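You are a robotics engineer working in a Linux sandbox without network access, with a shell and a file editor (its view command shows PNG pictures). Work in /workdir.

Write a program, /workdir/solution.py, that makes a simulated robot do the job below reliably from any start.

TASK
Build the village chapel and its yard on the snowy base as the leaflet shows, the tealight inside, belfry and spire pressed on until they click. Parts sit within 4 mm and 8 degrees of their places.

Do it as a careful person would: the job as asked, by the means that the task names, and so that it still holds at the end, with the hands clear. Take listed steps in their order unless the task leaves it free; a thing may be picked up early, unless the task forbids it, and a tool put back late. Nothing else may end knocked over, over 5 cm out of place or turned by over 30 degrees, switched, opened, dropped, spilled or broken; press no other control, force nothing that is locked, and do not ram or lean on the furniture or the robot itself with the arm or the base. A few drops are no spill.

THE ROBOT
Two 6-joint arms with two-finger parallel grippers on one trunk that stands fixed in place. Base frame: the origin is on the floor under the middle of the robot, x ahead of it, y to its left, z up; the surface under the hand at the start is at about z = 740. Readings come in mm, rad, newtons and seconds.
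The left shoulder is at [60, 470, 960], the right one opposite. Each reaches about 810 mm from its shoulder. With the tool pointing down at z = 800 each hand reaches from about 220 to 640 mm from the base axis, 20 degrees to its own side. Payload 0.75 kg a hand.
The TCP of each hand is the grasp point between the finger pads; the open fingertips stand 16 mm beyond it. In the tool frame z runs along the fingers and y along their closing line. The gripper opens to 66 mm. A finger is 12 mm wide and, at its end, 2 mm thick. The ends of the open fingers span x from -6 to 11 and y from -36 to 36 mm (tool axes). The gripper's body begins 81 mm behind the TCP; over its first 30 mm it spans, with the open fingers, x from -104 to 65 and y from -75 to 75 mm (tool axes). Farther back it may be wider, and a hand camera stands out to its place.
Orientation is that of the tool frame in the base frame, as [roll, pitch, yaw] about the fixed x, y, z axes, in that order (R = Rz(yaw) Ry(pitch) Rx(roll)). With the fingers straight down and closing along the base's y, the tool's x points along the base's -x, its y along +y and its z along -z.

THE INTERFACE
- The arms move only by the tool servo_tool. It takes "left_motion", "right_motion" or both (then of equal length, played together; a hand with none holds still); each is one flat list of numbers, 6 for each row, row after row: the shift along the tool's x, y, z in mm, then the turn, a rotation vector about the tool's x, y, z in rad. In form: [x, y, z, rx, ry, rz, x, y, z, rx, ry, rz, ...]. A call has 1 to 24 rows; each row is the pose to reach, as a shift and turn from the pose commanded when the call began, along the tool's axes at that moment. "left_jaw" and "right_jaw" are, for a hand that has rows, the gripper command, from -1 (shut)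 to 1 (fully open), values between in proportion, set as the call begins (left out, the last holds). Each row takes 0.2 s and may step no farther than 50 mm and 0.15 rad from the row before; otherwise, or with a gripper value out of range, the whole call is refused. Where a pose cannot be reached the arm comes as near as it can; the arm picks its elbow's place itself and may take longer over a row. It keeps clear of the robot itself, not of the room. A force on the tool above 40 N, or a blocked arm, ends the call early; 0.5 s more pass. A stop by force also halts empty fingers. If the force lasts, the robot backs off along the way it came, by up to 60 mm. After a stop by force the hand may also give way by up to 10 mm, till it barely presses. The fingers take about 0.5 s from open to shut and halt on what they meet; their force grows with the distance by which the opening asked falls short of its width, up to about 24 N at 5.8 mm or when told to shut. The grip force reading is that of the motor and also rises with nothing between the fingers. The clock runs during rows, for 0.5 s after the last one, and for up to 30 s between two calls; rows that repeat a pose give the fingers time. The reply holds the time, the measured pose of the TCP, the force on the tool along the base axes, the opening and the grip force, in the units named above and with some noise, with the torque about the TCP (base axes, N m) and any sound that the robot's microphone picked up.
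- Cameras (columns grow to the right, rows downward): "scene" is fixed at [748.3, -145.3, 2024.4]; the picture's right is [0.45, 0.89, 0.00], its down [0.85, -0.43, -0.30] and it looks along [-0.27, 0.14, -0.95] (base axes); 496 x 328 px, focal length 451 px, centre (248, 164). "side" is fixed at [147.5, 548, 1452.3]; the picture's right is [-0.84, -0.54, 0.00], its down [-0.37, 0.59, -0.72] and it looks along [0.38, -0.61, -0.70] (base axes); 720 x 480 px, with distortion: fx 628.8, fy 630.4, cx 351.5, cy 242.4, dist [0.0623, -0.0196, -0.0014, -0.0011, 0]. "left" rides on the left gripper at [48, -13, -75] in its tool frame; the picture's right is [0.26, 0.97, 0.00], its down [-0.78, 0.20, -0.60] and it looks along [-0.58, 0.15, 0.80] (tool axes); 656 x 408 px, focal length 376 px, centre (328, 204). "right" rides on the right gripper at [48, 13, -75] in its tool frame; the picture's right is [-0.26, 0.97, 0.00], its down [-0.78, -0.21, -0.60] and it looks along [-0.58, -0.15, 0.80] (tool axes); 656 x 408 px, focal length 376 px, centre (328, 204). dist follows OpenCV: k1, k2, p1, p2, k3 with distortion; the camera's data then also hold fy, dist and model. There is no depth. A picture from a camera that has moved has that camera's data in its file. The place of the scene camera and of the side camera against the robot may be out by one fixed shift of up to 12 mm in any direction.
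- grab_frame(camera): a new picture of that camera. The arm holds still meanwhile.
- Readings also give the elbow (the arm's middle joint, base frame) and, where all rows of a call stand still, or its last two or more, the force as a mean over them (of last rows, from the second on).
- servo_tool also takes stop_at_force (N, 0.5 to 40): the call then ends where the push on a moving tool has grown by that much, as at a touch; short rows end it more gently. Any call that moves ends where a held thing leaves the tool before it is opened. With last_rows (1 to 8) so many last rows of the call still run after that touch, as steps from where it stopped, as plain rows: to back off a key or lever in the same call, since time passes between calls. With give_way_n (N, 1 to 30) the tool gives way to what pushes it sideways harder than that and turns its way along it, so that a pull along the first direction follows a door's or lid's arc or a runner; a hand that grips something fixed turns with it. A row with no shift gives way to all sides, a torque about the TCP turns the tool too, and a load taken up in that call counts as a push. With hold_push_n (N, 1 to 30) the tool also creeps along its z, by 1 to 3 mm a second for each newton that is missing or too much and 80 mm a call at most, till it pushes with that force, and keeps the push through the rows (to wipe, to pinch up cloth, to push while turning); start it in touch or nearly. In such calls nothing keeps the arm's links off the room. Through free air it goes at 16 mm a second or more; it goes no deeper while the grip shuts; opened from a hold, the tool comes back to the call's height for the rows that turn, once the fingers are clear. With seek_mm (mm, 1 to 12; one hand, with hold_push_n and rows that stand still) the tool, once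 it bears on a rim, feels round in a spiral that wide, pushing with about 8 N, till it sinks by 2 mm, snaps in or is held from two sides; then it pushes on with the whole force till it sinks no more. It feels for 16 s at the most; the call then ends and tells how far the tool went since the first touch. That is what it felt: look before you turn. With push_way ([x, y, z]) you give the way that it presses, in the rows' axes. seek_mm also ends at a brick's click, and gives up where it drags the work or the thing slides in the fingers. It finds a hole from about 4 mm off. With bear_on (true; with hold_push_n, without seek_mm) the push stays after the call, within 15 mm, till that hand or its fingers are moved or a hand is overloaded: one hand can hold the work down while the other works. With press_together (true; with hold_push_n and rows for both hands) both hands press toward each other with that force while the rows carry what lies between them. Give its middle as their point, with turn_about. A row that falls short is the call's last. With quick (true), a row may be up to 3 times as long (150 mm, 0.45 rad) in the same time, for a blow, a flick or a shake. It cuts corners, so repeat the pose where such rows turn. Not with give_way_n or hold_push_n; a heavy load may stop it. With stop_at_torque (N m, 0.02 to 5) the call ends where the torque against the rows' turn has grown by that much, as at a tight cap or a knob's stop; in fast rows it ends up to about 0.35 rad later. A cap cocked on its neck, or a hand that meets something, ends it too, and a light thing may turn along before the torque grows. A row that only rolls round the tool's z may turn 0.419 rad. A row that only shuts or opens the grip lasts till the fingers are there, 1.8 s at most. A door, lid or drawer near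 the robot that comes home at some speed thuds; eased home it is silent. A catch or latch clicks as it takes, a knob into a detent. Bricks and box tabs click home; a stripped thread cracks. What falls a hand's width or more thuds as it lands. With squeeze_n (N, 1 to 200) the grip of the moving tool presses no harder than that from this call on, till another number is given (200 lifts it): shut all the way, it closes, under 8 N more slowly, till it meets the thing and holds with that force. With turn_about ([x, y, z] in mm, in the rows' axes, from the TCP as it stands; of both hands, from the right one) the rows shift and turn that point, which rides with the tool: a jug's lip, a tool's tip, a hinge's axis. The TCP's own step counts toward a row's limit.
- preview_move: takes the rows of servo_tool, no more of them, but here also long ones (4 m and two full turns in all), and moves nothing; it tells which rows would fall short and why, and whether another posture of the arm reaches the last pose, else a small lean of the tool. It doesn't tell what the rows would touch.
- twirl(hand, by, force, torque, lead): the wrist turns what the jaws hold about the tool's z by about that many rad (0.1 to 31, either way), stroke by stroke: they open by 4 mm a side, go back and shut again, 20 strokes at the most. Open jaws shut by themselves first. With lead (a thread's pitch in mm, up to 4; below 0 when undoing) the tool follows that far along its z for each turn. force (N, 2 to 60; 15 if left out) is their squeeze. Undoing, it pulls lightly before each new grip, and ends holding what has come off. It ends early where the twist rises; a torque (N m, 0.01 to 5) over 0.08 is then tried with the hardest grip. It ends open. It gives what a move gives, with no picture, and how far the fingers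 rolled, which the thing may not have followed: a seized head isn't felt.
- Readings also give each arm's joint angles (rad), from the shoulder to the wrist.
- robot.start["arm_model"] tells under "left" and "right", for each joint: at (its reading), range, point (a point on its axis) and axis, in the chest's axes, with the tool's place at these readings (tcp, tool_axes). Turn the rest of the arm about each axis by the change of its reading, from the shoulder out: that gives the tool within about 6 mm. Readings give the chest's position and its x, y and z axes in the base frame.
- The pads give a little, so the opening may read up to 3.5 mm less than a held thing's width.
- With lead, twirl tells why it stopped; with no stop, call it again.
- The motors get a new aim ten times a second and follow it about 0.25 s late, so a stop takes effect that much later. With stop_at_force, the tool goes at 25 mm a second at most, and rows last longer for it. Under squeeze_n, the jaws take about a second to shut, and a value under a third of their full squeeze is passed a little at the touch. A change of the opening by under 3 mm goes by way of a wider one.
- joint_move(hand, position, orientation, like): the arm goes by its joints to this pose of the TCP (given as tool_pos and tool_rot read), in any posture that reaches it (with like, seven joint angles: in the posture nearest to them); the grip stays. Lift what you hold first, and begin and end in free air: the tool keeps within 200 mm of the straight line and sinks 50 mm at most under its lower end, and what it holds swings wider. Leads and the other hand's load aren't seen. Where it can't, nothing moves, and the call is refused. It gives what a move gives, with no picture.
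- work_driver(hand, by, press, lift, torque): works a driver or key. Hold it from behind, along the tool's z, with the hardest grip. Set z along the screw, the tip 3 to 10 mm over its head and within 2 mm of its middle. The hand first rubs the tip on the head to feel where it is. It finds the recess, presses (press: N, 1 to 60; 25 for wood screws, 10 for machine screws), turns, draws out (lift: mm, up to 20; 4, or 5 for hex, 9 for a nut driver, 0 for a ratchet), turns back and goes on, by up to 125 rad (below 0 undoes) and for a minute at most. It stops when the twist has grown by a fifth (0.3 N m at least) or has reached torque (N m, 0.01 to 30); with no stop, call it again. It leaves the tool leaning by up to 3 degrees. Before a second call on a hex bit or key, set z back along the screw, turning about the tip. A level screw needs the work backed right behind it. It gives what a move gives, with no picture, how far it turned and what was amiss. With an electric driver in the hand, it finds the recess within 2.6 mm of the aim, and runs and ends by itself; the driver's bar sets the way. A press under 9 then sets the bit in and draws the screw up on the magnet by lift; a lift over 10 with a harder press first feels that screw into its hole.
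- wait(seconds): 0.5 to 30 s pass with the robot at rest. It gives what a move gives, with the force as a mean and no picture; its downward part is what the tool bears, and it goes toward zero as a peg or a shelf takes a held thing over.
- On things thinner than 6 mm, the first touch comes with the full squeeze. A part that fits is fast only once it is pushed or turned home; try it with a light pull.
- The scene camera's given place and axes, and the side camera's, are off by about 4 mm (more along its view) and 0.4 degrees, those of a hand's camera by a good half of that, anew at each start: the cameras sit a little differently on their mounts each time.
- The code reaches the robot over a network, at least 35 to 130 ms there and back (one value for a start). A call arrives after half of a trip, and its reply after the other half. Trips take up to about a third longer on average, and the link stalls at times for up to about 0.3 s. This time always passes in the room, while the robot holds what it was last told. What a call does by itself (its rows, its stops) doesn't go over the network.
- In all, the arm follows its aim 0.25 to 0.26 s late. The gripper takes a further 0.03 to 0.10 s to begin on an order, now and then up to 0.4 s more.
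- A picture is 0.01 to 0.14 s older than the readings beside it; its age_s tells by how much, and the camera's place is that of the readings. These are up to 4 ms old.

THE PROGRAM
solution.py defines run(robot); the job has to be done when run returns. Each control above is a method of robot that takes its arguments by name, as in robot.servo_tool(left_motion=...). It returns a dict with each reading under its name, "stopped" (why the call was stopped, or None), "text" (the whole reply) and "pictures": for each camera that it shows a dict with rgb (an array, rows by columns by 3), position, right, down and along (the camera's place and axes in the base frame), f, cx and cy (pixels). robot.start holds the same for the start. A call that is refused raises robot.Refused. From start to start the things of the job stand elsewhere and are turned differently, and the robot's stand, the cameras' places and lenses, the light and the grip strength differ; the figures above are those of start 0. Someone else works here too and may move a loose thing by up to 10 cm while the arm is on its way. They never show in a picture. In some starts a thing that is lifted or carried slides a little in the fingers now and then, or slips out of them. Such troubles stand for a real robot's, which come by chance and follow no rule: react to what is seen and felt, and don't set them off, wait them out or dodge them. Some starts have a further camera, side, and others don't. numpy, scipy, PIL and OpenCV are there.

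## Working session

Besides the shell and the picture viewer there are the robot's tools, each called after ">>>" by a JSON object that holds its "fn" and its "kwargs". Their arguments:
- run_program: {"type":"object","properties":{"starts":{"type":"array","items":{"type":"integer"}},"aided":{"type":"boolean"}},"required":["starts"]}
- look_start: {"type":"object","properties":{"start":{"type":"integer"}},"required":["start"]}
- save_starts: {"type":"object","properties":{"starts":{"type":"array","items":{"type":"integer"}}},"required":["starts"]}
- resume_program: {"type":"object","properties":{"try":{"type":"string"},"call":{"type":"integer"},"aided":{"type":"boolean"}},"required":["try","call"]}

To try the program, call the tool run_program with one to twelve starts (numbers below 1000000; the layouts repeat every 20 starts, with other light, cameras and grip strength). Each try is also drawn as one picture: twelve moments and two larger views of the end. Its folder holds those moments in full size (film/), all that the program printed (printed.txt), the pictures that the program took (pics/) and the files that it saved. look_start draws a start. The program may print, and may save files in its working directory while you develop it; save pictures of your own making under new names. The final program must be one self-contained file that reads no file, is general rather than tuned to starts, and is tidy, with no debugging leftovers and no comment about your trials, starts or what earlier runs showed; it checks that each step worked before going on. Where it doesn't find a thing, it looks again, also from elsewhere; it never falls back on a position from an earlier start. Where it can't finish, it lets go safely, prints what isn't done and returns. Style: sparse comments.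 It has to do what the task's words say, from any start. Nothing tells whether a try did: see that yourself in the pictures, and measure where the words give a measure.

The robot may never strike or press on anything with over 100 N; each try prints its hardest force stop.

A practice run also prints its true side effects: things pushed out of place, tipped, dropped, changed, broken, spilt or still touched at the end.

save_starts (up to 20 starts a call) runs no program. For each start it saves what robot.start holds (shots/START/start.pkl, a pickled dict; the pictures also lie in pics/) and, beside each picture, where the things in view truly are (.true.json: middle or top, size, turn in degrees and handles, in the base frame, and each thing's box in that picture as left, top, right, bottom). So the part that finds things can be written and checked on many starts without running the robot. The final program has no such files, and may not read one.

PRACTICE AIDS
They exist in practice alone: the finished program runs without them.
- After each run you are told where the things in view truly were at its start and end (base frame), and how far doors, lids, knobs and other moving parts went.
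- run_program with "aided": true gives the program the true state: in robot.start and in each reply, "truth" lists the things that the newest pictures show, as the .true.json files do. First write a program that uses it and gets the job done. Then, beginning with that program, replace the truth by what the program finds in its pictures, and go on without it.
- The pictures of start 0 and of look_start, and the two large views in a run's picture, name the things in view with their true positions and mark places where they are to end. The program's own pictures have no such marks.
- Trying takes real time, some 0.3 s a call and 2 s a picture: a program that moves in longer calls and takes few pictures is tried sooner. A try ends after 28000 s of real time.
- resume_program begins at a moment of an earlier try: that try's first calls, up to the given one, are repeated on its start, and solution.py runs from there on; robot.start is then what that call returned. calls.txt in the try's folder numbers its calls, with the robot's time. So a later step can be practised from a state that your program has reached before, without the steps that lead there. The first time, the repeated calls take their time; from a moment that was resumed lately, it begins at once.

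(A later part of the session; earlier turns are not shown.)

```bash
cd /workdir && wc -l src/*.py && cat src/h_task.py
```

```text
  267 src/a_geom.py
   64 src/b_kin.py
  193 src/c_cam.py
  147 src/d_parts.py
  295 src/e_world.py
  202 src/f_arm.py
  213 src/g_plan.py
  618 src/h_task.py
 1999 total


# ---------------------------------------------------------------- the job

AREAS = {  # where to search first, and among which headings
    "base": (((380, 620), (-150, 120)), np.arange(-114, -65, 4)),
    "rack": (((360, 560), (90, 290)), np.arange(-110, -69, 4)),
    "strip": (((240, 450), (-160, 80)), np.arange(-118, -61, 4)),
    "roof": (((380, 680), (-320, -120)), np.arange(-120, -59, 7.5)),
    "leaflet": (((630, 780), (-150, 200)), np.arange(-110, -69, 4))}
LOOSE = ("tealight", "belfry", "spire")
SPOTS = [(380, -215), (500, -215), (330, -100), (330, 60), (420, 190), (560, -120), (540, 170)]
CHAPEL = ["tealight", "door gable", "window gable", "wall 1", "wall 2", "roof", "belfry", "spire"]
YARD = ["tree 1", "tree 2", "tall tree", "lantern", "snowman", "fence 1", "fence 2", "fence 3", "fence 4"]
NEARBY = lattice(*[np.linspace(-2.4, 2.4, 13)] * 2)


class Stuck(Exception):
    """A step can't be done."""


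class Lost(Exception):
    """A part isn't where it was believed to be."""


class Seat:
    """A place for a part on a support (None: the table), and where to aim at it."""

    def __init__(self, part, support, T):
        self.part, self.support, self.T = part, support, T
        how, final = HANDLING[part.kind], support is part.world[SUPPORTS.get(part.name, "base")]
        self.levels, self.rise = (how.levels, how.rise) if final else ((TAB,) * bool(support), TAB)
        self.clicks = final and part.name in SUPPORTS
        self.ground = support if support and not support.parent else part.world["base"]
        self.bodies = list(dict.fromkeys([part, support or self.ground, self.ground]))
        self.aim_afresh()

    def turned(self, angle):
        return Seat(self.part, self.support, self.T @ turn(EZ, angle))

    def pose(self):
        return self.T if self.support is None else self.support.pose() @ self.T

    def offset(self):
        return between(self.pose(), self.part.pose())

    def height(self):
        """How far the part's foot is over the seat; if it leans much, its higher end."""
        foot = self.part.corners()[self.part.corners()[:, 2] < 1]
        over = (apply(self.part.pose(), foot) - apply(self.pose(), foot))[:, 2]
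        return max(over.mean(), over.max() - 1.2)

    def holds(self):
        """Whether the part sits in it."""
        d = self.offset()
        return norm(d[:3]) < 3 and norm(d[3:]) < 6 * DEG

    def vacant(self):
        return all(norm((body.pose() - self.pose())[:3, 3]) > 8 for body in self.part.world.present())

    def tool(self, height):
        return raised(self.pose(), height) @ pose((*self.aim, 0)) @ inv(self.part.T)

    def aim_afresh(self):
        self.aim, self.drift, self.odds = np.zeros(2), np.zeros(2), np.exp(-norm(NEARBY) ** 2)

    def missed(self, at):
        """Aim at the likeliest spot that is left after a miss, allowing for the arm's drift."""
        self.odds *= 1 - 0.5 * np.exp(-norm(NEARBY - at) ** 2 / 0.6)
        self.drift = np.clip(self.drift + 0.25 * (at - self.aim - self.drift), -1.5, 1.5)
        self.aim = NEARBY[self.odds.argmax()] - self.drift


class Builder:
    def __init__(self, robot):
        self.robot, self.world = robot, World()
        self.left, self.right = self.arms = [Arm(self.world, robot, side) for side in SIDES]
        self.scene = Frame(self.world, "scene", None, Picture(robot.start["pictures"]["scene"]).T, spread(5, 5, 7, 0.4, 0.4, 0.4))
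        self.base, self.dropped = self.world["base"], set()

    # moving and looking

    def go(self, arm, q, gap=None):
        """Take an arm to a posture along a free way."""
        if q is None:
            return False
        for _ in range(3):
            room = Room(arm)
            early = gap is not None and (gap < arm.gap or room.clearance(arm.q, gap) > 10)
            way = room.route(q, max(gap, arm.gap) if early else arm.gap)
            if way is None:
                return False
            path = []
            for a, b in zip(way, way[1:]):
                far = norm(arm.pose(a)[:3, 3] - arm.pose(b)[:3, 3]) + 1
                path += [a + (b - a) * s for s in (min(15 / far, 0.3), max(1 - 30 / far, 0.5), max(1 - 10 / far, 0.8), 1)]
            if arm.follow(path, jaw=gap if early else None) and norm(arm.pose()[:3, 3] - arm.pose(q)[:3, 3]) < 16:
                return gap is None or early or arm.set_jaw(gap)
            arm.anchor()
            self.check_hold(arm)
        return False

    def withdraw(self, arm):
        """Take an empty hand away, if need be after the other."""
        def away(a):
            return not self.world.carried_by(a) and (norm(a.q - HOME) < 0.2 or self.go(a, HOME, OPEN))

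        if not (away(arm) or away(arm.other()) and away(arm)):
            raise Stuck(f"the {arm.side} arm has no free way back")

    def look(self, arm, bodies, strictly=False):
        """Tells for each of the bodies that is in view whether it is there."""
        return self.world.register(arm.picture(), arm.camera, bodies, needed(bodies[0]) + 0.16 * strictly)

    def take_view(self, arm, bodies, point, interest=None, **options):
        """Bring an empty hand's camera to where it tells most."""
        return any(self.go(arm, q, OPEN) for q in viewpoints(arm, bodies, point, interest, **options)[:4])

    def study(self, arm, bodies, point, interest, strictly=False, **options):
        return self.look(arm, bodies, strictly) if self.take_view(arm, bodies, point, interest, **options) else {}

    # finding things

    def spot(self, pic, camera, body, box, yaws, enough=0.55):
        """Search a picture for a thing that stands on the table."""
        if body.name in LOOSE:
            pic.discount(camera.pose(), self.world.scenery([body]))
        score, T = self.world.scan(pic, camera, body, box, yaws, 0, 1.5 if camera is self.scene else 2)
        pic.maps.clear()
        LOG("spot", body.name, score, None if T is None else T[:3, 3])
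        return score > 0.08 and self.adopt(pic, camera, body, [T], spread(8, 8, 0.2, 0.05, 0.05, 3 * (len(yaws) > 1)), enough)

    def spot_fallen(self, pic, camera, part, box):
        """Search a picture for a part that may lie any way and on anything."""
        pic.discount(camera.pose(), self.world.scenery([part]))
        found = [self.world.scan(pic, camera, part, box, np.arange(0, 360, 7.5) if tilt else self.headings(part), tilt, 2)
                 for tilt in HANDLING[part.kind].rests]
        pic.maps.clear()
        LOG("spot fallen", part.name, [(round(float(s), 2), T[:3, 3].round()) for s, T in found if T is not None])
        poses = [raised(T, 10) for score, T in found if score > 0.06]
        return poses and self.adopt(pic, camera, part, poses, spread(9, 9, 9, 5, 5, 3 * (part.kind == "roof")), 0.5)

    def adopt(self, pic, camera, body, poses, sd, enough):
        """Move a body to the best of some poses, if the picture bears that out."""
        kept = body.parent, body.T
        body.put(None, poses[0], sd)
        if poses[1:]:
            self.world.reconsider(pic, camera, [body], poses[1:], 0)
        if self.world.register(pic, camera, [body], enough).get(body):
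            return True
        body.put(*kept, spread(3, 3, 0.2, 0.05, 0.05, 1))
        return False

    def search(self, bodies, spots, fallen=False):
        """Look down on some spots of the table till the things are found."""
        for x, y in spots:
            arm = self.left if y > 0 else self.right
            self.withdraw(arm.other())
            if self.take_view(arm, [], np.array([x, y, TABLE_Z]), distances=(330, 380), heights=(75, 85)):
                pic, box = arm.picture(), ((x - 130, x + 130), (y - 120, y + 120))
                bodies = [b for b in bodies if not (self.spot_fallen(pic, arm.camera, b, box) if fallen
                                                    else self.spot(pic, arm.camera, b, box, self.headings(b)))]
            if not bodies:
                return True
        return False

    def headings(self, body):
        if body.name == "roof":
            return np.arange(-180, 0, 7.5)
        return np.arange(-134, -45, 4) if body.name in AREAS else (0,)

    def search_again(self, body, fallen=False):
        here = body.pose()[:2, 3] if body.known() else np.mean(AREAS[body.name][0], 1) if body.name in AREAS else SPOTS[0]
        spots = [here] + sorted(SPOTS, key=lambda s: norm(np.subtract(s, here)))
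        standing = not (fallen or body.name in self.dropped)
        if not (standing and self.search([body], spots) or body.name in PLACES and self.search([body], spots, True)):
            raise Stuck(f"the {body.kind} can't be found")

    def survey(self):
        """Find everything, and learn how the arms truly lie against their readings."""
        world = self.world
        for arm in self.arms:
            world.register(arm.sample, arm.camera, arm.fingers)
            arm.anchor()
            arm.follow([HOME])
        pic = Picture(self.robot.grab_frame(camera="scene")["pictures"]["scene"])
        for name, (box, yaws) in AREAS.items():
            self.spot(pic, self.scene, world[name], box, yaws, 0.4)
        if not self.base.known():
            self.search_again(self.base)
        for arm, board in ((self.left, "rack"), (self.right, "strip")):
            interest = np.eye(len(world.P))[arm.cols][:9] * np.r_[np.full(6, 300), 1, 1, 1][:, None]
            bodies = [b for b in (self.base, world[board], world["roof"]) if b.known()]
            for far in (380, 300, 260, 220):
                seen = self.study(arm, bodies, self.base.pose()[:3, 3], interest, distances=(far,), heights=(40, 60, 80))
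                if seen.get(self.base):
                    arm.caution /= 2
            self.withdraw(arm)
            arm.caution = 0
        self.search([world[name] for name in LOOSE], SPOTS)
        for name in ("rack", "strip", "roof"):
            if not world[name].known():
                self.search_again(world[name])

    # bringing the base within reach

    def effort(self, shift):
        """How hard the far plates would be to set, were the base shifted by so much."""
        plates = [self.world[name] for name in CHAPEL[1:5]]
        kept, costs = [(b, b.parent, b.T) for b in plates + [self.base]], []
        self.base.T = pose(shift) @ self.base.T
        for part in plates:
            costs.append(plan_move(self.left, part.pose(), self.place(part)).cost)
            part.parent, part.T = self.base, PLACES[part.name]
        for body, parent, T in kept:
            body.parent, body.T = parent, T
        return max(np.array(costs) - [1.6, 1.6, 3.2, 2.7])

    def best_shift(self):
        room, rim = Room(self.left, [self.base], alone=True), apply(self.base.pose(), self.base.hulls[0].cloud(8))
        rim[:, 2] = TABLE_Z + 16
        options = [(self.effort(np.zeros(3)) - 0.1, np.zeros(3))]
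        for angle in np.array([12, 25, 40, 55]) * DEG:
            way, far = np.array([-np.cos(angle), np.sin(angle), 0]), 0
            while far < 42 and room.distance(rim + (far + 2) * way) > 4:
                far += 2
            options += [(max(self.effort(d * way), -0.45) + 0.003 * d, d * way) for d in (0.6 * far, far)]
        return min(options, key=lambda option: option[0])[1]

    def draw_base(self):
        """Slide the base a little nearer, by the web between slot and recess, if its far slots are hard to reach."""
        base = self.base
        goal = base.pose()[:3, 3] + self.best_shift()
        for _ in range(3):
            shift = (goal - base.pose()[:3, 3]) * [1, 1, 0]
            LOG("DRAW", shift)
            if norm(shift) < 6:
                return
            _, arm, grip, _ = self.plan(base.pose(), [(0, Seat(base, None, pose(shift) @ base.pose()))])
            if arm is None:
                return
            self.withdraw(arm.other())
            if self.grasp(arm, base, grip):
                before, more = arm.pose(), np.zeros(3)
                for _ in range(3):
                    arm.slide(pose(shift + more) @ before, step=4, free=False)
                    short = shift - (arm.pose() - before)[:3, 3] * [1, 1, 0]
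                    if short @ shift < 2.5 * norm(shift):
                        break
                    more = 0.8 * (more + short)
                arm.ease()
                base.T = pose(shift - short) @ base.T
            arm.set_jaw(grip.opening)
            arm.slide(raised(arm.pose(), 40), free=False)
            base.may_slide(2, 1.5)
            self.locate(arm, base)

    # taking a part

    def place(self, part):
        return Seat(part, self.world[SUPPORTS.get(part.name, "base")], PLACES[part.name])

    def plan(self, source, goals, limit=np.inf):
        """The easiest move to one of some goals, each given as the cost of going on from it and its seat."""
        best = Move(limit, None, None, None)
        for (onward, seat), arm in itertools.product(goals, self.arms):
            toll = 0.6 * (onward > 0)
            move = onward + toll < best.cost and plan_move(arm, source, seat, best.cost - toll)
            if move and move.arm:
                best = move._replace(cost=max(move.cost, onward) + toll)
        return best

    def sockets(self, part):
        """Vacant seats in which a part can stand on its way."""
        alike = [name for name in STORES if kind(name) == part.kind or {name, part.name} <= set(LINED_UP)]
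        seats = [Seat(part, self.world[STORES[name][0]], STORES[name][1]) for name in alike]
        seats += [Seat(part, self.base, PLACES[name]) for name in alike if part.kind == "fence" and name != part.name]
        return [seat for seat in seats if seat.vacant()]

    def clearings(self, part, tilts):
        """Seats on the bare table, one spot for each arm, in which a part can rest at these tilts."""
        room, spots = Room(self.left, [part], alone=True), lattice(np.arange(300, 600, 20), np.arange(-300, 300, 20))
        ring = np.c_[disc(0, 0, 45, 12) + disc(0, 0, 20, 6), np.full(18, TABLE_Z + 25)]
        free = np.array([room.distance(ring + [x, y, 0], 20) for x, y in spots])
        spots = [spots[np.argmax(free - 0.03 * norm(spots - [400, y]))] for y in (-220, 220)]
        return [Seat(part, None, pose((x, y, 0)) @ turn(EZ, yaw) @ part.resting(tilt))
                for x, y in spots for tilt in tilts for yaw in range(0, 360, 60 if tilt else 360)]

    def next_move(self, part):
        """A move to the part's place, or to a stop on the way if that makes it much easier."""
        goals, rests = [(0, self.place(part))], HANDLING[part.kind].rests
        best, tiers = self.plan(part.pose(), goals), [self.sockets(part)]
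        if part.pose()[2, 2] < 0.9:
            tiers = [tiers[0] or self.clearings(part, rests[:1]), self.clearings(part, [t for t in rests if t][:1])]
        for tier in tiers:
< truncated lines 306-307 >
...     stops = [(self.plan(stop.pose(), goals, best.cost - 0.6).cost, stop) for stop in tier]
                stops.sort(key=lambda stop: stop[0])
                best = min(best, self.plan(part.pose(), stops, best.cost), key=lambda move: move.cost)
                goals += stops[:1]
        if best.arm is None:
            raise Stuck(f"there is no way to hold the {part.kind}")
        LOG("PLAN", part.name, best.arm.side, best.cost, getattr(best.seat.support, "name", None), best.seat.T[:3, 3], apply(best.grip.T, PAD), best.grip.width, round(180 - slant(best.grip.T)))
        return best

    def locate(self, arm, part):
        """Take a close look at a thing, and search for it if it has gone."""
        tried = []
        for attempt in range(6):
            holder = part.parent or part
            holder.may_slide(2, 0.7)
            seen = self.study(arm, [part, holder], part.middle(), part.against(arm), avoid=tried)
            if part in seen and all(seen.values()):
                if part.kind == "belfry":
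                    self.find_windows(arm, part)
                return
            tried.append(arm.q)
            if attempt % 2 == (part is not holder) and attempt < 5:
                self.search_again(holder if attempt < 3 else part, attempt > 2)
                self.withdraw(arm.other())
        raise Stuck(f"the {part.kind} can't be found")

    def find_windows(self, arm, belfry):
        pic = arm.picture()
        belfry.loosen(spread(1, 1, 0, 0, 0, 5))
        self.world.reconsider(pic, arm.camera, [belfry], [belfry.T @ turn(EZ, angle) for angle in (12, 24, 36, 48)], 0)
        self.world.register(pic, arm.camera, [belfry])

    def grasp(self, arm, part, grip):
        """Close a hand on a part; False if it isn't there."""
        holder, arm.grip = part.parent or part, grip

        def over(height):
            return raised(part.pose() @ grip.T, height)

        if not self.go(arm, arm.solve(over(35)), grip.opening):
            raise Stuck(f"there is no free way to the {part.kind}")
        holder.may_slide(0.7, 0.2)
        if self.look(arm, [part, holder]).get(part) is False:
            return False
        arm.slide(over(12))
        arm.settle(over(9), 1.5, 2)
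        arm.slide(over(0), free=False)
        self.look(arm, [part])
        arm.settle(over(0), 1.6, 2)
        arm.set_jaw(0)
        return arm.gap > max(1.8, grip.width - 8)

    def check_hold(self, arm):
        if self.world.carried_by(arm) and arm.gap < max(1.5, arm.grip.width - 12):
            raise Lost

    def lift(self, arm, origin):
        """Draw a part out of its seat; the fingers have centred it between them."""
        part, pad = origin.part, apply(arm.grip.T, PAD)
        part.attach(arm)
        part.loosen(spread(0.6, 1.2, 0.6, 1.2, 1.2, 1.2), inv(part.T) @ pose(PAD))
        row = np.zeros((1, len(self.world.P)))
        row[0, part.cols] = part.T[1, :3] @ np.c_[np.eye(3), -skew(pad)]
        self.world.measure(row, -apply(part.T, pad)[1:2], [0.35])
        start = arm.pose()
        for height in (origin.rise + 4, origin.rise + 26):
            for _ in range(3):
                arm.slide(raised(start, height), step=5)
                self.check_hold(arm)
                if (arm.pose() - start)[2, 3] > height - 5:
                    break

    # setting it in

    def watch(self, arm, seat, eyes, shake=1.0, pivoted=False):
        """Measure a held part against its seat; what isn't met is sought farther off."""
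        self.check_hold(arm)
        part, pics = seat.part, [(eye.picture(), eye.camera) for eye in eyes]
        if pivoted:
            part.loosen(spread(0.4, 0, 0.4, 0, 1.8, 0), inv(part.T) @ pose(PAD))
            guesses = [pose(PAD) @ turn(EY, angle) @ pose(-PAD) @ part.T for angle in (-11, -5, 5, 11)]
            self.world.reconsider(*pics[0], seat.bodies, guesses, 0.06)
        lost, astray = True, False
        for _ in range(3):
            part.loosen(HANDLING[part.kind].slip * shake * lost, inv(part.T) @ pose(PAD))
            seat.ground.may_slide(3 * astray, 1.2 * astray)
            seen = [self.world.register(pic, camera, seat.bodies) for pic, camera in pics]
            lost, astray = ({s[body] for s in seen if body in s} == {False} for body in (part, seat.ground))
            if not (lost or astray):
                break
            shake = min(5 * shake, 20)
        return not astray

    def lower(self, arm, seat, heights, free=False):
        """Take a held part through these heights over its seat; gives the height that it has come to."""
        path = [q for q in (arm.solve(seat.tool(dz), arm.q) for dz in heights) if q is not None]
        if not path:
            raise Stuck(f"the place of the {seat.part.kind} is out of reach")
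        arm.follow(path, free)
        self.check_hold(arm)
        return seat.height()

    def lower_to(self, arm, seat, height, free=False):
        now = seat.height()
        return self.lower(arm, seat, np.linspace(now, height, int(abs(now - height) / 5) + 2)[1:], free)

    def thread(self, arm, seat, level):
        """Get a held part past a height at which it may catch, in short pecks."""
        free, eyes = level == seat.levels[0], [arm.other(), arm]
        self.lower_to(arm, seat, level + 6, free)
        self.watch(arm, seat, eyes)
        for peck in range(12):
            self.lower(arm, seat, [level + 7] * 2 * bool(peck) + [level + 2.5], free)
            if peck % 3 == 2:
                seat.ground.may_slide(0.4, 0.15)
                self.watch(arm, seat, eyes, pivoted=True)
            LOG("peck", peck, seat.offset() * [1, 1, 1, 57, 57, 57], seat.aim)
            before = seat.offset()[:2]
            if self.lower(arm, seat, [level, level - 3]) < level - 0.8:
                self.watch(arm, seat, eyes[:1], pivoted=True)
                if seat.height() < level - 0.8:
                    return True
            seat.missed((before + seat.offset()[:2]) / 2)
        return False

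    def press(self, arm, seat):
        """Push a part home in small steps, making up for the arm's give to the side."""
        start = seat.offset()[:2]
        for beyond in (2.5, 5, 7.5, 10, 13, 17)[:6 if seat.clicks else 3]:
            if "snap" in self.world.sounds:
                break
            height = self.lower_to(arm, seat, -beyond)
            LOG("seat", seat.offset() * [1, 1, 1, 57, 57, 57], arm.force, self.world.sounds)
            if height < 0.8 and not seat.clicks:
                break
            seat.aim = np.clip(seat.aim - 0.7 * (seat.offset()[:2] - start), -4, 4)
        arm.ease()

    def square_roof(self, arm, seat):
        """Pressing may slide the roof along its ridge: slide it back by the part that has clicked onto it."""
        roof = self.world["roof"]
        for last in (False, False, False, True):
            roof.loosen(spread(0.2, 2.5, 0, 0, 0, 0.2))
            self.world.measure(seat.part.against(seat.support)[:2], -seat.offset()[:2], [0.5, 0.5])
            self.look(arm.other(), [roof, seat.part, self.base])
            off = (roof.T - PLACES["roof"])[1, 3]
            LOG("ROOF", off)
            if abs(off) < 1.5 or last:
                return
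            arm.slide(pose(-off * self.base.pose()[:3, 1]) @ arm.pose())

    def set_in(self, arm, seat):
        """Lower a held part into its seat and see that it is home."""
        for level in seat.levels:
            if seat.height() > level - 1 and not self.thread(arm, seat, level):
                return False
        for _ in range(0 if seat.levels else 5):
            self.lower_to(arm, seat, 8, True)
            self.watch(arm, seat, [arm.other()])
            self.lower(arm, seat, [5, 2])
            if norm(seat.offset()[:2]) < 1:
                break
        self.press(arm, seat)
        if seat.clicks:
            return "snap" in self.world.sounds
        seat.ground.may_slide(0.8, 0.3)
        self.watch(arm, seat, [arm.other(), arm], 3, pivoted=True)
        LOG("seated", seat.offset() * [1, 1, 1, 57, 57, 57])
        return seat.height() < 3.5

    def approaches(self, arm, seat):
        """Poses from which a held part can come to its seat: above it or, under an overhang, beside it."""
        room, above = Room(arm), [seat.tool(seat.rise + over) for over in (25, 16, 10)]

        def space(T):
            return room.distance(apply(T, room.load))

        beside = [pose((x, y, 0)) @ above[-1] for x, y in disc(0, 0, 12, 12)]
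        return above if min(map(space, above)) > 3.5 else sorted(beside, key=space, reverse=True)[:3]

    def deliver(self, arm, seat):
        """Bring a held part to a seat and set it in under the other hand's camera."""
        part, other, tried = seat.part, arm.other(), []
        if not any(self.go(arm, arm.solve(T)) for T in self.approaches(arm, seat)):
            raise Stuck(f"there is no free way to the place of the {part.kind}")
        seat.ground.may_slide(0.5, 0.2)
        self.watch(arm, seat, [arm], 4)
        self.world.sounds = ""
        for _ in range(4):
            self.lower_to(arm, seat, seat.rise + 10, not tried)
            seat.aim_afresh()
            point = apply(seat.pose(), (0, 0, seat.rise + 15))
            self.take_view(other, seat.bodies, point, part.against(seat.support or seat.ground), avoid=tried)
            tried.append(other.q)
            if self.watch(arm, seat, [other]) and self.set_in(arm, seat):
                return
        raise Stuck(f"the {part.kind} doesn't go in")

    def release(self, arm):
        arm.set_jaw(arm.grip.opening)
        arm.slide(raised(arm.pose(), 30), step=8)

    def let_go(self, arm, seat):
        """Leave a part in its seat; tells whether it is seen there."""
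        part = seat.part
        if seat.clicks:
            self.square_roof(arm, seat)
            self.world["roof"].loosen(spread(0.2, 1, 0, 0, 0, 0.2))
        part.put(seat.support, seat.T, spread(1.2, 1.2, 1.5, 1, 1, 1) * (0.3 if seat.clicks else 1))
        seat.ground.may_slide(0.5, 0.2)
        self.release(arm)
        seen = [self.look(eye, seat.bodies, True).get(part) for eye in (arm.other(), arm)]
        LOG("PLACED", part.name, seen, seat.offset() * [1, 1, 1, 57, 57, 57])
        self.withdraw(arm.other())
        return seat.clicks or any(seen) and seat.holds() or self.confirm(seat)

    def confirm(self, seat):
        """Take fresh looks at a part that should be in its seat."""
        part, tried = seat.part, []
        arm = self.left if seat.pose()[1, 3] > self.base.pose()[1, 3] else self.right
        for eye in (arm, arm.other(), arm):
            self.withdraw(eye.other())
            part.loosen(spread(1.5, 1.5, 2.5, 3, 3, 2))
            seat.ground.may_slide(1, 0.4)
            seen = self.study(eye, seat.bodies, part.middle(), part.against(seat.ground), True, avoid=tried).get(part)
            LOG("confirm" if seen and seat.holds() else "NOTE confirm", part.name, seen, seat.offset() * [1, 1, 1, 57, 57, 57])
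            if seen and seat.holds():
                return True
            tried.append(eye.q)
        return False

    def put_back(self, arm, seat, origin):
        """Return a held part to where it was taken from."""
        arm.slide(raised(arm.pose(), np.clip(seat.rise + 16 - seat.height(), 0, seat.rise + 16)), free=False)
        self.withdraw(arm.other())
        self.deliver(arm, origin)
        self.let_go(arm, origin)

    def recover(self, arm, seats):
        """Find a part that has slipped out: in a seat that it was over, or wherever it has fallen."""
        part = seats[0].part
        part.attach(None)
        self.release(arm)
        slipped_at = part.T
        for seat in seats:
            if norm((seat.pose() - slipped_at)[:2, 3]) < 10:
                part.put(seat.support, seat.T, spread(1, 1, 1, 1, 1, 1))
                if self.confirm(seat):
                    return
        part.put(None, slipped_at, spread(1, 1, 1, 1, 1, 1))
        self.dropped.add(part.name)
        self.search_again(part)
        self.locate(self.left if part.T[1, 3] > 0 else self.right, part)

    def carry(self, part):
        """Take a part from where it is to its place; gives the seat."""
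        if not part.known():
            self.search_again(part)
        trouble = f"the {part.kind} can't be grasped"
        for _ in range(8):
            arm = self.next_move(part).arm
            self.withdraw(arm.other())
            seen_at = part.pose()[:3, 3]
            self.locate(arm, part)
            if norm(part.pose()[:3, 3] - seen_at) > 15:
                continue
            _, arm, grip, seat = self.next_move(part)
            self.withdraw(arm.other())
            origin = Seat(part, part.parent, part.T)
            try:
                if not self.grasp(arm, part, grip):
                    self.release(arm)
                    continue
                self.lift(arm, origin)
                try:
                    self.deliver(arm, seat)
                except Stuck as why:
                    trouble = str(why)
                    LOG("BACK", trouble)
                    self.put_back(arm, seat, origin)
                    self.locate(arm, self.base)
                    continue
                if not self.let_go(arm, seat):
                    trouble = f"the {part.kind} doesn't stay in its place"
                elif norm((seat.pose() - self.place(part).pose())[:3, 3]) < 1:
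                    return seat
            except Lost:
                LOG("LOST", part.name, part.pose()[:3, 3])
                trouble = f"the {part.kind} keeps slipping out of the fingers"
                self.recover(arm, [origin, seat])
        raise Stuck(trouble)

    def stand_clear(self):
        """Set down whatever is still held and take both hands away."""
        for arm in self.arms:
            for part in self.world.carried_by(arm):
                below = Room(arm).distance(apply(part.pose(), part.hulls[0].cloud(7)), 300)
                arm.slide(raised(arm.pose(), -max(below, 0)), free=False, stop_at_force=15)
                part.attach(None)
                self.release(arm)
        for arm in self.arms + self.arms:
            if norm(arm.q - HOME) > 0.2 and not self.go(arm, HOME, OPEN):
                arm.slide(raised(arm.pose(), 40), free=False)


def run(robot):
    builder, todo, seats = Builder(robot), CHAPEL + YARD, {}
    try:
        builder.survey()
        builder.draw_base()
        for name in CHAPEL + YARD:
            seats[name] = builder.carry(builder.world[name])
            todo.remove(name)
        for name in YARD + ["roof"]:
            if not builder.confirm(seats[name]):
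                todo.append(name)
                builder.carry(builder.world[name])
                todo.remove(name)
        print("The chapel and its yard are built.")
    except (Stuck, robot.Refused, np.linalg.LinAlgError) as why:
        print(f"Stopped, because {why}. Not in place: {', '.join(todo)}.")
    builder.stand_clear()
```

```bash
cd /workdir && cat src/g_plan.py
```

```text
# ---------------------------------------------------------------- planning

PAD = np.array([2.6, 0, 10.5])  # where the pads bear, in the tool's frame
HOME = np.array([0.1, -0.25, 1.55, 0, 1.55, 0.1])


class Room:
    """What one arm, and what it carries, has to keep clear of."""

    def __init__(self, arm, skip=(), extra=(), alone=False, near=False):
        world, other = arm.world, arm.other()
        self.arm = arm
        hulls = [(h, np.eye(4), 0) for h in FURNITURE] + [(h, T, 0) for body, T in extra for h in body.hulls]
        hulls += [(h, b.pose(), 0) for b in world.present() if b not in skip and b.root() is not arm for h in b.hulls]
        if not alone:
            parts = other.limbs() + [(f.solids, f.pose()) for f in other.fingers]
            hulls += [(h, T, 0 if near else 12) for solids, T in parts for h in solids]
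        hulls = [(h, T, margin + arm.caution) for h, T, margin in hulls]
        self.planes = [(h.planes @ inv(T) - [0, 0, 0, margin]).astype(np.float32) for h, T, margin in hulls]
        self.middles = np.array([apply(T, h.middle) for h, T, _ in hulls])
        self.radii = np.array([h.radius + margin for h, _, margin in hulls])
        self.all, self.first = np.vstack(self.planes), np.cumsum([0] + [len(p) for p in self.planes[:-1]])
        held = [apply(inv(arm.pose()) @ b.pose(), h.cloud(7)) for b in world.present() if b.root() is arm for h in b.hulls]
        self.load = np.vstack(held) if held else None

    def distance(self, X, most=30.0):
        middle = (X.min(0) + X.max(0)) / 2
        radius = norm(X - middle).max() + most
        near = np.maximum.reduceat(self.all[:, :3] @ middle + self.all[:, 3], self.first) < radius
        near = np.flatnonzero(near & (norm(self.middles - middle) < self.radii + radius))
        X = np.vstack([X.T, np.ones(len(X))]).astype(np.float32)
        return min([most] + [(self.planes[i] @ X).max(0).min() for i in near])

    def hand(self, T, gap):
        finger = self.arm.clouds[0] + [0, gap / 2, 0]
        return min(self.distance(apply(T, np.vstack([finger, finger * [1, -1, 1]]))),
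                   self.distance(apply(T, self.arm.clouds[1])) - 2)

    def clearance(self, q, gap, loaded=True):
        T = self.arm.pose(q)
        found = [self.hand(T, gap)] + [self.distance(apply(M, X)) for M, X in zip(self.arm.links(q), self.arm.clouds[2:])]
        return min(found + [self.distance(apply(T, self.load))] if loaded and self.load is not None else found)

    def steps(self, a, b, step):
        n = int(abs(b - a) @ [600, 600, 450, 200, 250, 120] / 1.5 / step) + 1
        return [a + (b - a) * (i + 1) / n for i in range(n)]

    def route(self, goal, gap):
        """Joint angles at the corners of a free way to the goal, or None."""
        arm = self.arm
        nodes = [arm.q, goal, HOME] + retreats(arm, arm.q) + retreats(arm, goal)
        for wide, aside in ((20, 35), (10, 70), (4, 0)):
            way = self.connect(nodes, gap, wide)
            if way or not aside:
                return way
            nodes += [q for end in nodes[:2] for q in sidesteps(arm, end, aside) if self.clearance(q, gap) > wide / 3]

    def connect(self, nodes, gap, wide):
        """The shortest way through some of the nodes, from the first to the second, that is so wide between its ends."""
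        ends = [(self.clearance(q, gap), self.arm.pose(q)[:3, 3]) for q in nodes[:2]]

        def free(a, b):
            for q in self.steps(a, b, min(12, wide + 2))[::-1]:
                p = self.arm.pose(q)[:3, 3]
                if self.clearance(q, gap) < min([wide] + [c - 2 + wide * norm(p - tip) / 130 for c, tip in ends]):
                    return False
            return True

        length = norm((np.array(nodes)[:, None] - nodes) * [6, 6, 4, 2, 2, 0.7]) + 0.2
        checked = set()
        while True:
            far, before = dijkstra(length, indices=0, return_predecessors=True)
            if far[1] == np.inf:
                return None
            way = [1]
            while way[0]:
                way.insert(0, before[way[0]])
            for i, j in zip(way, way[1:]):
                if (i, j) not in checked and not free(nodes[i], nodes[j]):
                    length[i, j] = length[j, i] = np.inf
                    break
                checked.add((i, j))
            else:
                return [nodes[i] for i in way]


def retreats(arm, q):
    """Postures above and behind this one."""
    T = arm.pose(q)
    inward = np.r_[arm.chain.shoulder[:2] - T[:2, 3], 0]
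    inward /= norm(inward)
    shifts = [up * EZ + back * inward for up, back in ((25, 0), (60, 0), (110, 15), (170, 40), (230, 90), (120, 130))]
    found = [arm.solve(pose(shift) @ T, q) for shift in shifts + [-70 * T[:3, 2] + 10 * EZ]]
    return [q for q in found if q is not None]


def sidesteps(arm, q, far):
    found = [arm.solve(pose((x, y, up)) @ arm.pose(q), q) for x, y in disc(0, 0, far, 8) for up in (5, far)]
    return [q for q in found if q is not None]


def awkward(q):
    """A cost for postures near full stretch, a straight wrist or a limit."""
    if q is None or not 0.12 < q[4] < 1.8 or abs(q[3]) > 2.2 or abs(q[5]) > 2.85 or q[1] > 1.175:
        return np.inf
    return (8 * max(0, 0.5 - (q[2] - ELBOW)) ** 2 + 6 * max(0, 0.45 - q[4]) ** 2 + 0.3 * max(0, abs(q[3]) - 1) ** 2
            + max(0, abs(q[5]) - 2.5) + 200 * max(0, q[1] - 1.1) ** 2)


def cramped(clearance):
    return np.inf if clearance < 1.0 else 4 / clearance


ANY_WAY, TWO_WAYS = tuple(range(0, 360, 15)), (0, 180)
ACROSS = turn(EZ, 90)
Grip = namedtuple("Grip", "cost T opening width")
Move = namedtuple("Move", "cost arm grip seat")


def pinch(pads, opening, width, tilts=(0, 125), frame=np.eye(4)):
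    """Grips that close along a frame's y, the pads at places (x, z, cost) and the fingers leaning toward +x."""
    return [Grip(cost + (tilt / 60) ** 2 + 0.1 * flip,
                 frame @ pose((x, 0, z)) @ turn(EY, 180 - tilt) @ turn(EZ, 180 * flip) @ pose(-PAD), opening, width)
            for x, z, cost in pads for tilt in range(tilts[0], tilts[1] + 1, 5) for flip in (0, 1)]


class Handling:
    """How a kind of part is held and set in.

    turns: those that change nothing in its shape; period: the least turn that changes nothing in its looks;
    levels: heights over its place at which it may catch; rise: the height from which it must come straight down;
    rests: the tilts at which it can come to rest on the table; slip: how it may shift in the fingers between two looks.
    """

    def __init__(self, grips, turns=ANY_WAY, period=1, levels=(TAB,), rise=None, rests=()):
        self.grips, self.turns, self.period = sorted(grips, key=lambda grip: grip.cost), turns, period
        self.levels, self.rise, self.rests = levels, rise or levels[0], rests
        self.slip = spread(0.25, 0.1, 0.25, 0.5, 0.7, 0.25) * ([1, 0.5, 1, 0.3, 1, 0.5] if turns == TWO_WAYS else 1)


GABLE = Handling(pinch([(0, 97, 0), (-14, 87, 0.1), (-24, 77, 0.3), (-44.5, 56, 0.9)], 20, 5, (0, 80)), TWO_WAYS, 360, (9.1,))
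HANDLING = {
    "base": Handling(pinch([(0, -0.5, 0)], 18.2, 16, (-65, 65), pose((CHAPEL_X, -1.1, 0))), (0,)),
    "door gable": GABLE, "window gable": GABLE,
    "wall": Handling(pinch([(0, 52, 0), (12, 53, 0.1), (-12, 53, 0.1), (22, 54, 0.2), (-22, 54, 0.2), (-49, 52, 0.9)],
                           16, 5, (0, 75)), TWO_WAYS, levels=(68, 38.7, 32.6), rise=72),
    "fence": Handling(pinch([(0, 29.5, 0), (-12, 29.5, 0.2), (12, 29.5, 0.2), (-24, 29, 0.6), (24, 29, 0.6)], 16, 4, (0, 65))
                      + pinch([(0, 25, 0.6)], OPEN, 56, (0, 65), ACROSS), TWO_WAYS),
    "roof": Handling(pinch([(x, 72, abs(x) / 40) for x in (-14, -25, -36, -47, 14)], 32, 15.4, (0, 65), ACROSS),
                     TWO_WAYS, levels=(), rise=60, rests=(0,)),
    "tealight": Handling(pinch([(0, 19, 0)], 54, 36), levels=(RECESS,), rests=(0, 90, 132)),
    "belfry": Handling(pinch([(0, 17, 0)], 46, 28), period=60, levels=(12.5,), rests=(0, 90)),
    "spire": Handling(pinch([(0, 10, 0)], 48, 31.4), rests=(0, 110)),
    "tree": Handling(pinch([(0, 24, 0)], 46, 22) + pinch([(0, 42, 3)], 40, 20), rests=(107, 63)),
    "tall tree": Handling(pinch([(0, 23, 0)], 52, 26) + pinch([(0, 52, 3)], 42, 22), rests=(102, 60)),
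    "lantern": Handling(pinch([(0, 73, 0), (-2, 73, 1)], 32, 15), rests=(88,)),
    "snowman": Handling(pinch([(0, 43, 0)], 36, 19) + pinch([(0, 23.6, 3)], 44, 27), period=360, rests=(100, 64)),
}


def hold_cost(room, where, grip, rise):
    """The cost of holding a part at a place, and of coming there from above."""
    arm, T = room.arm, where @ grip.T
    q = arm.solve(T) if abs(T[2, 1]) < 0.2 and T[2, 2] < -0.1 else None
    cost = awkward(q)
    if cost < np.inf:
        cost = max(cost, awkward(arm.solve(raised(T, rise), q)))
    if cost < np.inf:
        cost += cramped(min(room.clearance(q, grip.opening, False), room.hand(raised(T, rise / 2), grip.opening) + 2))
    return cost


def plan_move(arm, source, seat, limit=np.inf):
    """The best way for one arm to bring a part from a pose to a seat."""
    how, target = HANDLING[seat.part.kind], seat.pose()
    room, best = Room(arm, [seat.part], alone=True), Move(limit, None, None, None)
    askew = (np.subtract.outer(how.turns, how.turns) % how.period > 0) & (source[2, 2] > 0.9)
    for grip in how.grips:
        if grip.cost + 0.27 > best.cost:
            break
        here = np.array([hold_cost(room, source @ turn(EZ, a), grip, 25) for a in how.turns])
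        if grip.cost + here.min() < best.cost:
            there = np.array([hold_cost(room, target @ turn(EZ, a), grip, seat.rise + 16) for a in how.turns])
            costs = np.where(askew, np.inf, grip.cost + here[:, None] + there)
            i, j = np.unravel_index(costs.argmin(), costs.shape)
            if costs[i, j] < best.cost:
                best = Move(costs[i, j], arm, grip._replace(T=turn(EZ, how.turns[i]) @ grip.T),
                            seat.turned(how.turns[j] - how.turns[i]))
    return best


def viewpoints(arm, bodies, point, interest=None, distances=(170, 230, 300), heights=(20, 38, 58), avoid=()):
    """Postures that aim a hand's camera at a point; first those where it learns most about the rows of interest."""
    room, world, here, options = Room(arm), arm.world, arm.q, []
    back = turn(EX, -5) @ inv(arm.camera.T)
    for far, up, around in itertools.product(distances, heights, range(0, 360, 20)):
        eye = pose(point) @ turn(EZ, around) @ turn(EY, 90 + up) @ pose((0, 0, -far))
        found = [arm.solve(eye @ turn(EZ, roll) @ back) for roll in range(0, 360, 30)]
        found = [(awkward(q) + 0.05 * norm(q - here), q) for q in found if q is not None]
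        options += sorted(found, key=lambda f: f[0])[:1]
    options = [(cost, q) for cost, q in sorted(options, key=lambda f: f[0])
               if cost < 1.5 and all(norm(q - a) > 0.3 for a in avoid) and room.clearance(q, arm.gap) > 15]
    if interest is None:
        return [q for _, q in options]
    scored, prior = [], np.trace(interest @ world.P @ interest.T)
    for cost, q in options[::len(options) // 24 + 1]:
        arm.q, arm.now = q, None
        learnt = View(world, arm.sample, arm.camera, bodies).promise(interest)
        scored.append((np.log(prior - learnt) + 0.3 * cost, q))
    arm.q, arm.now = here, None
    return [q for _, q in sorted(scored, key=lambda s: s[0])]
```

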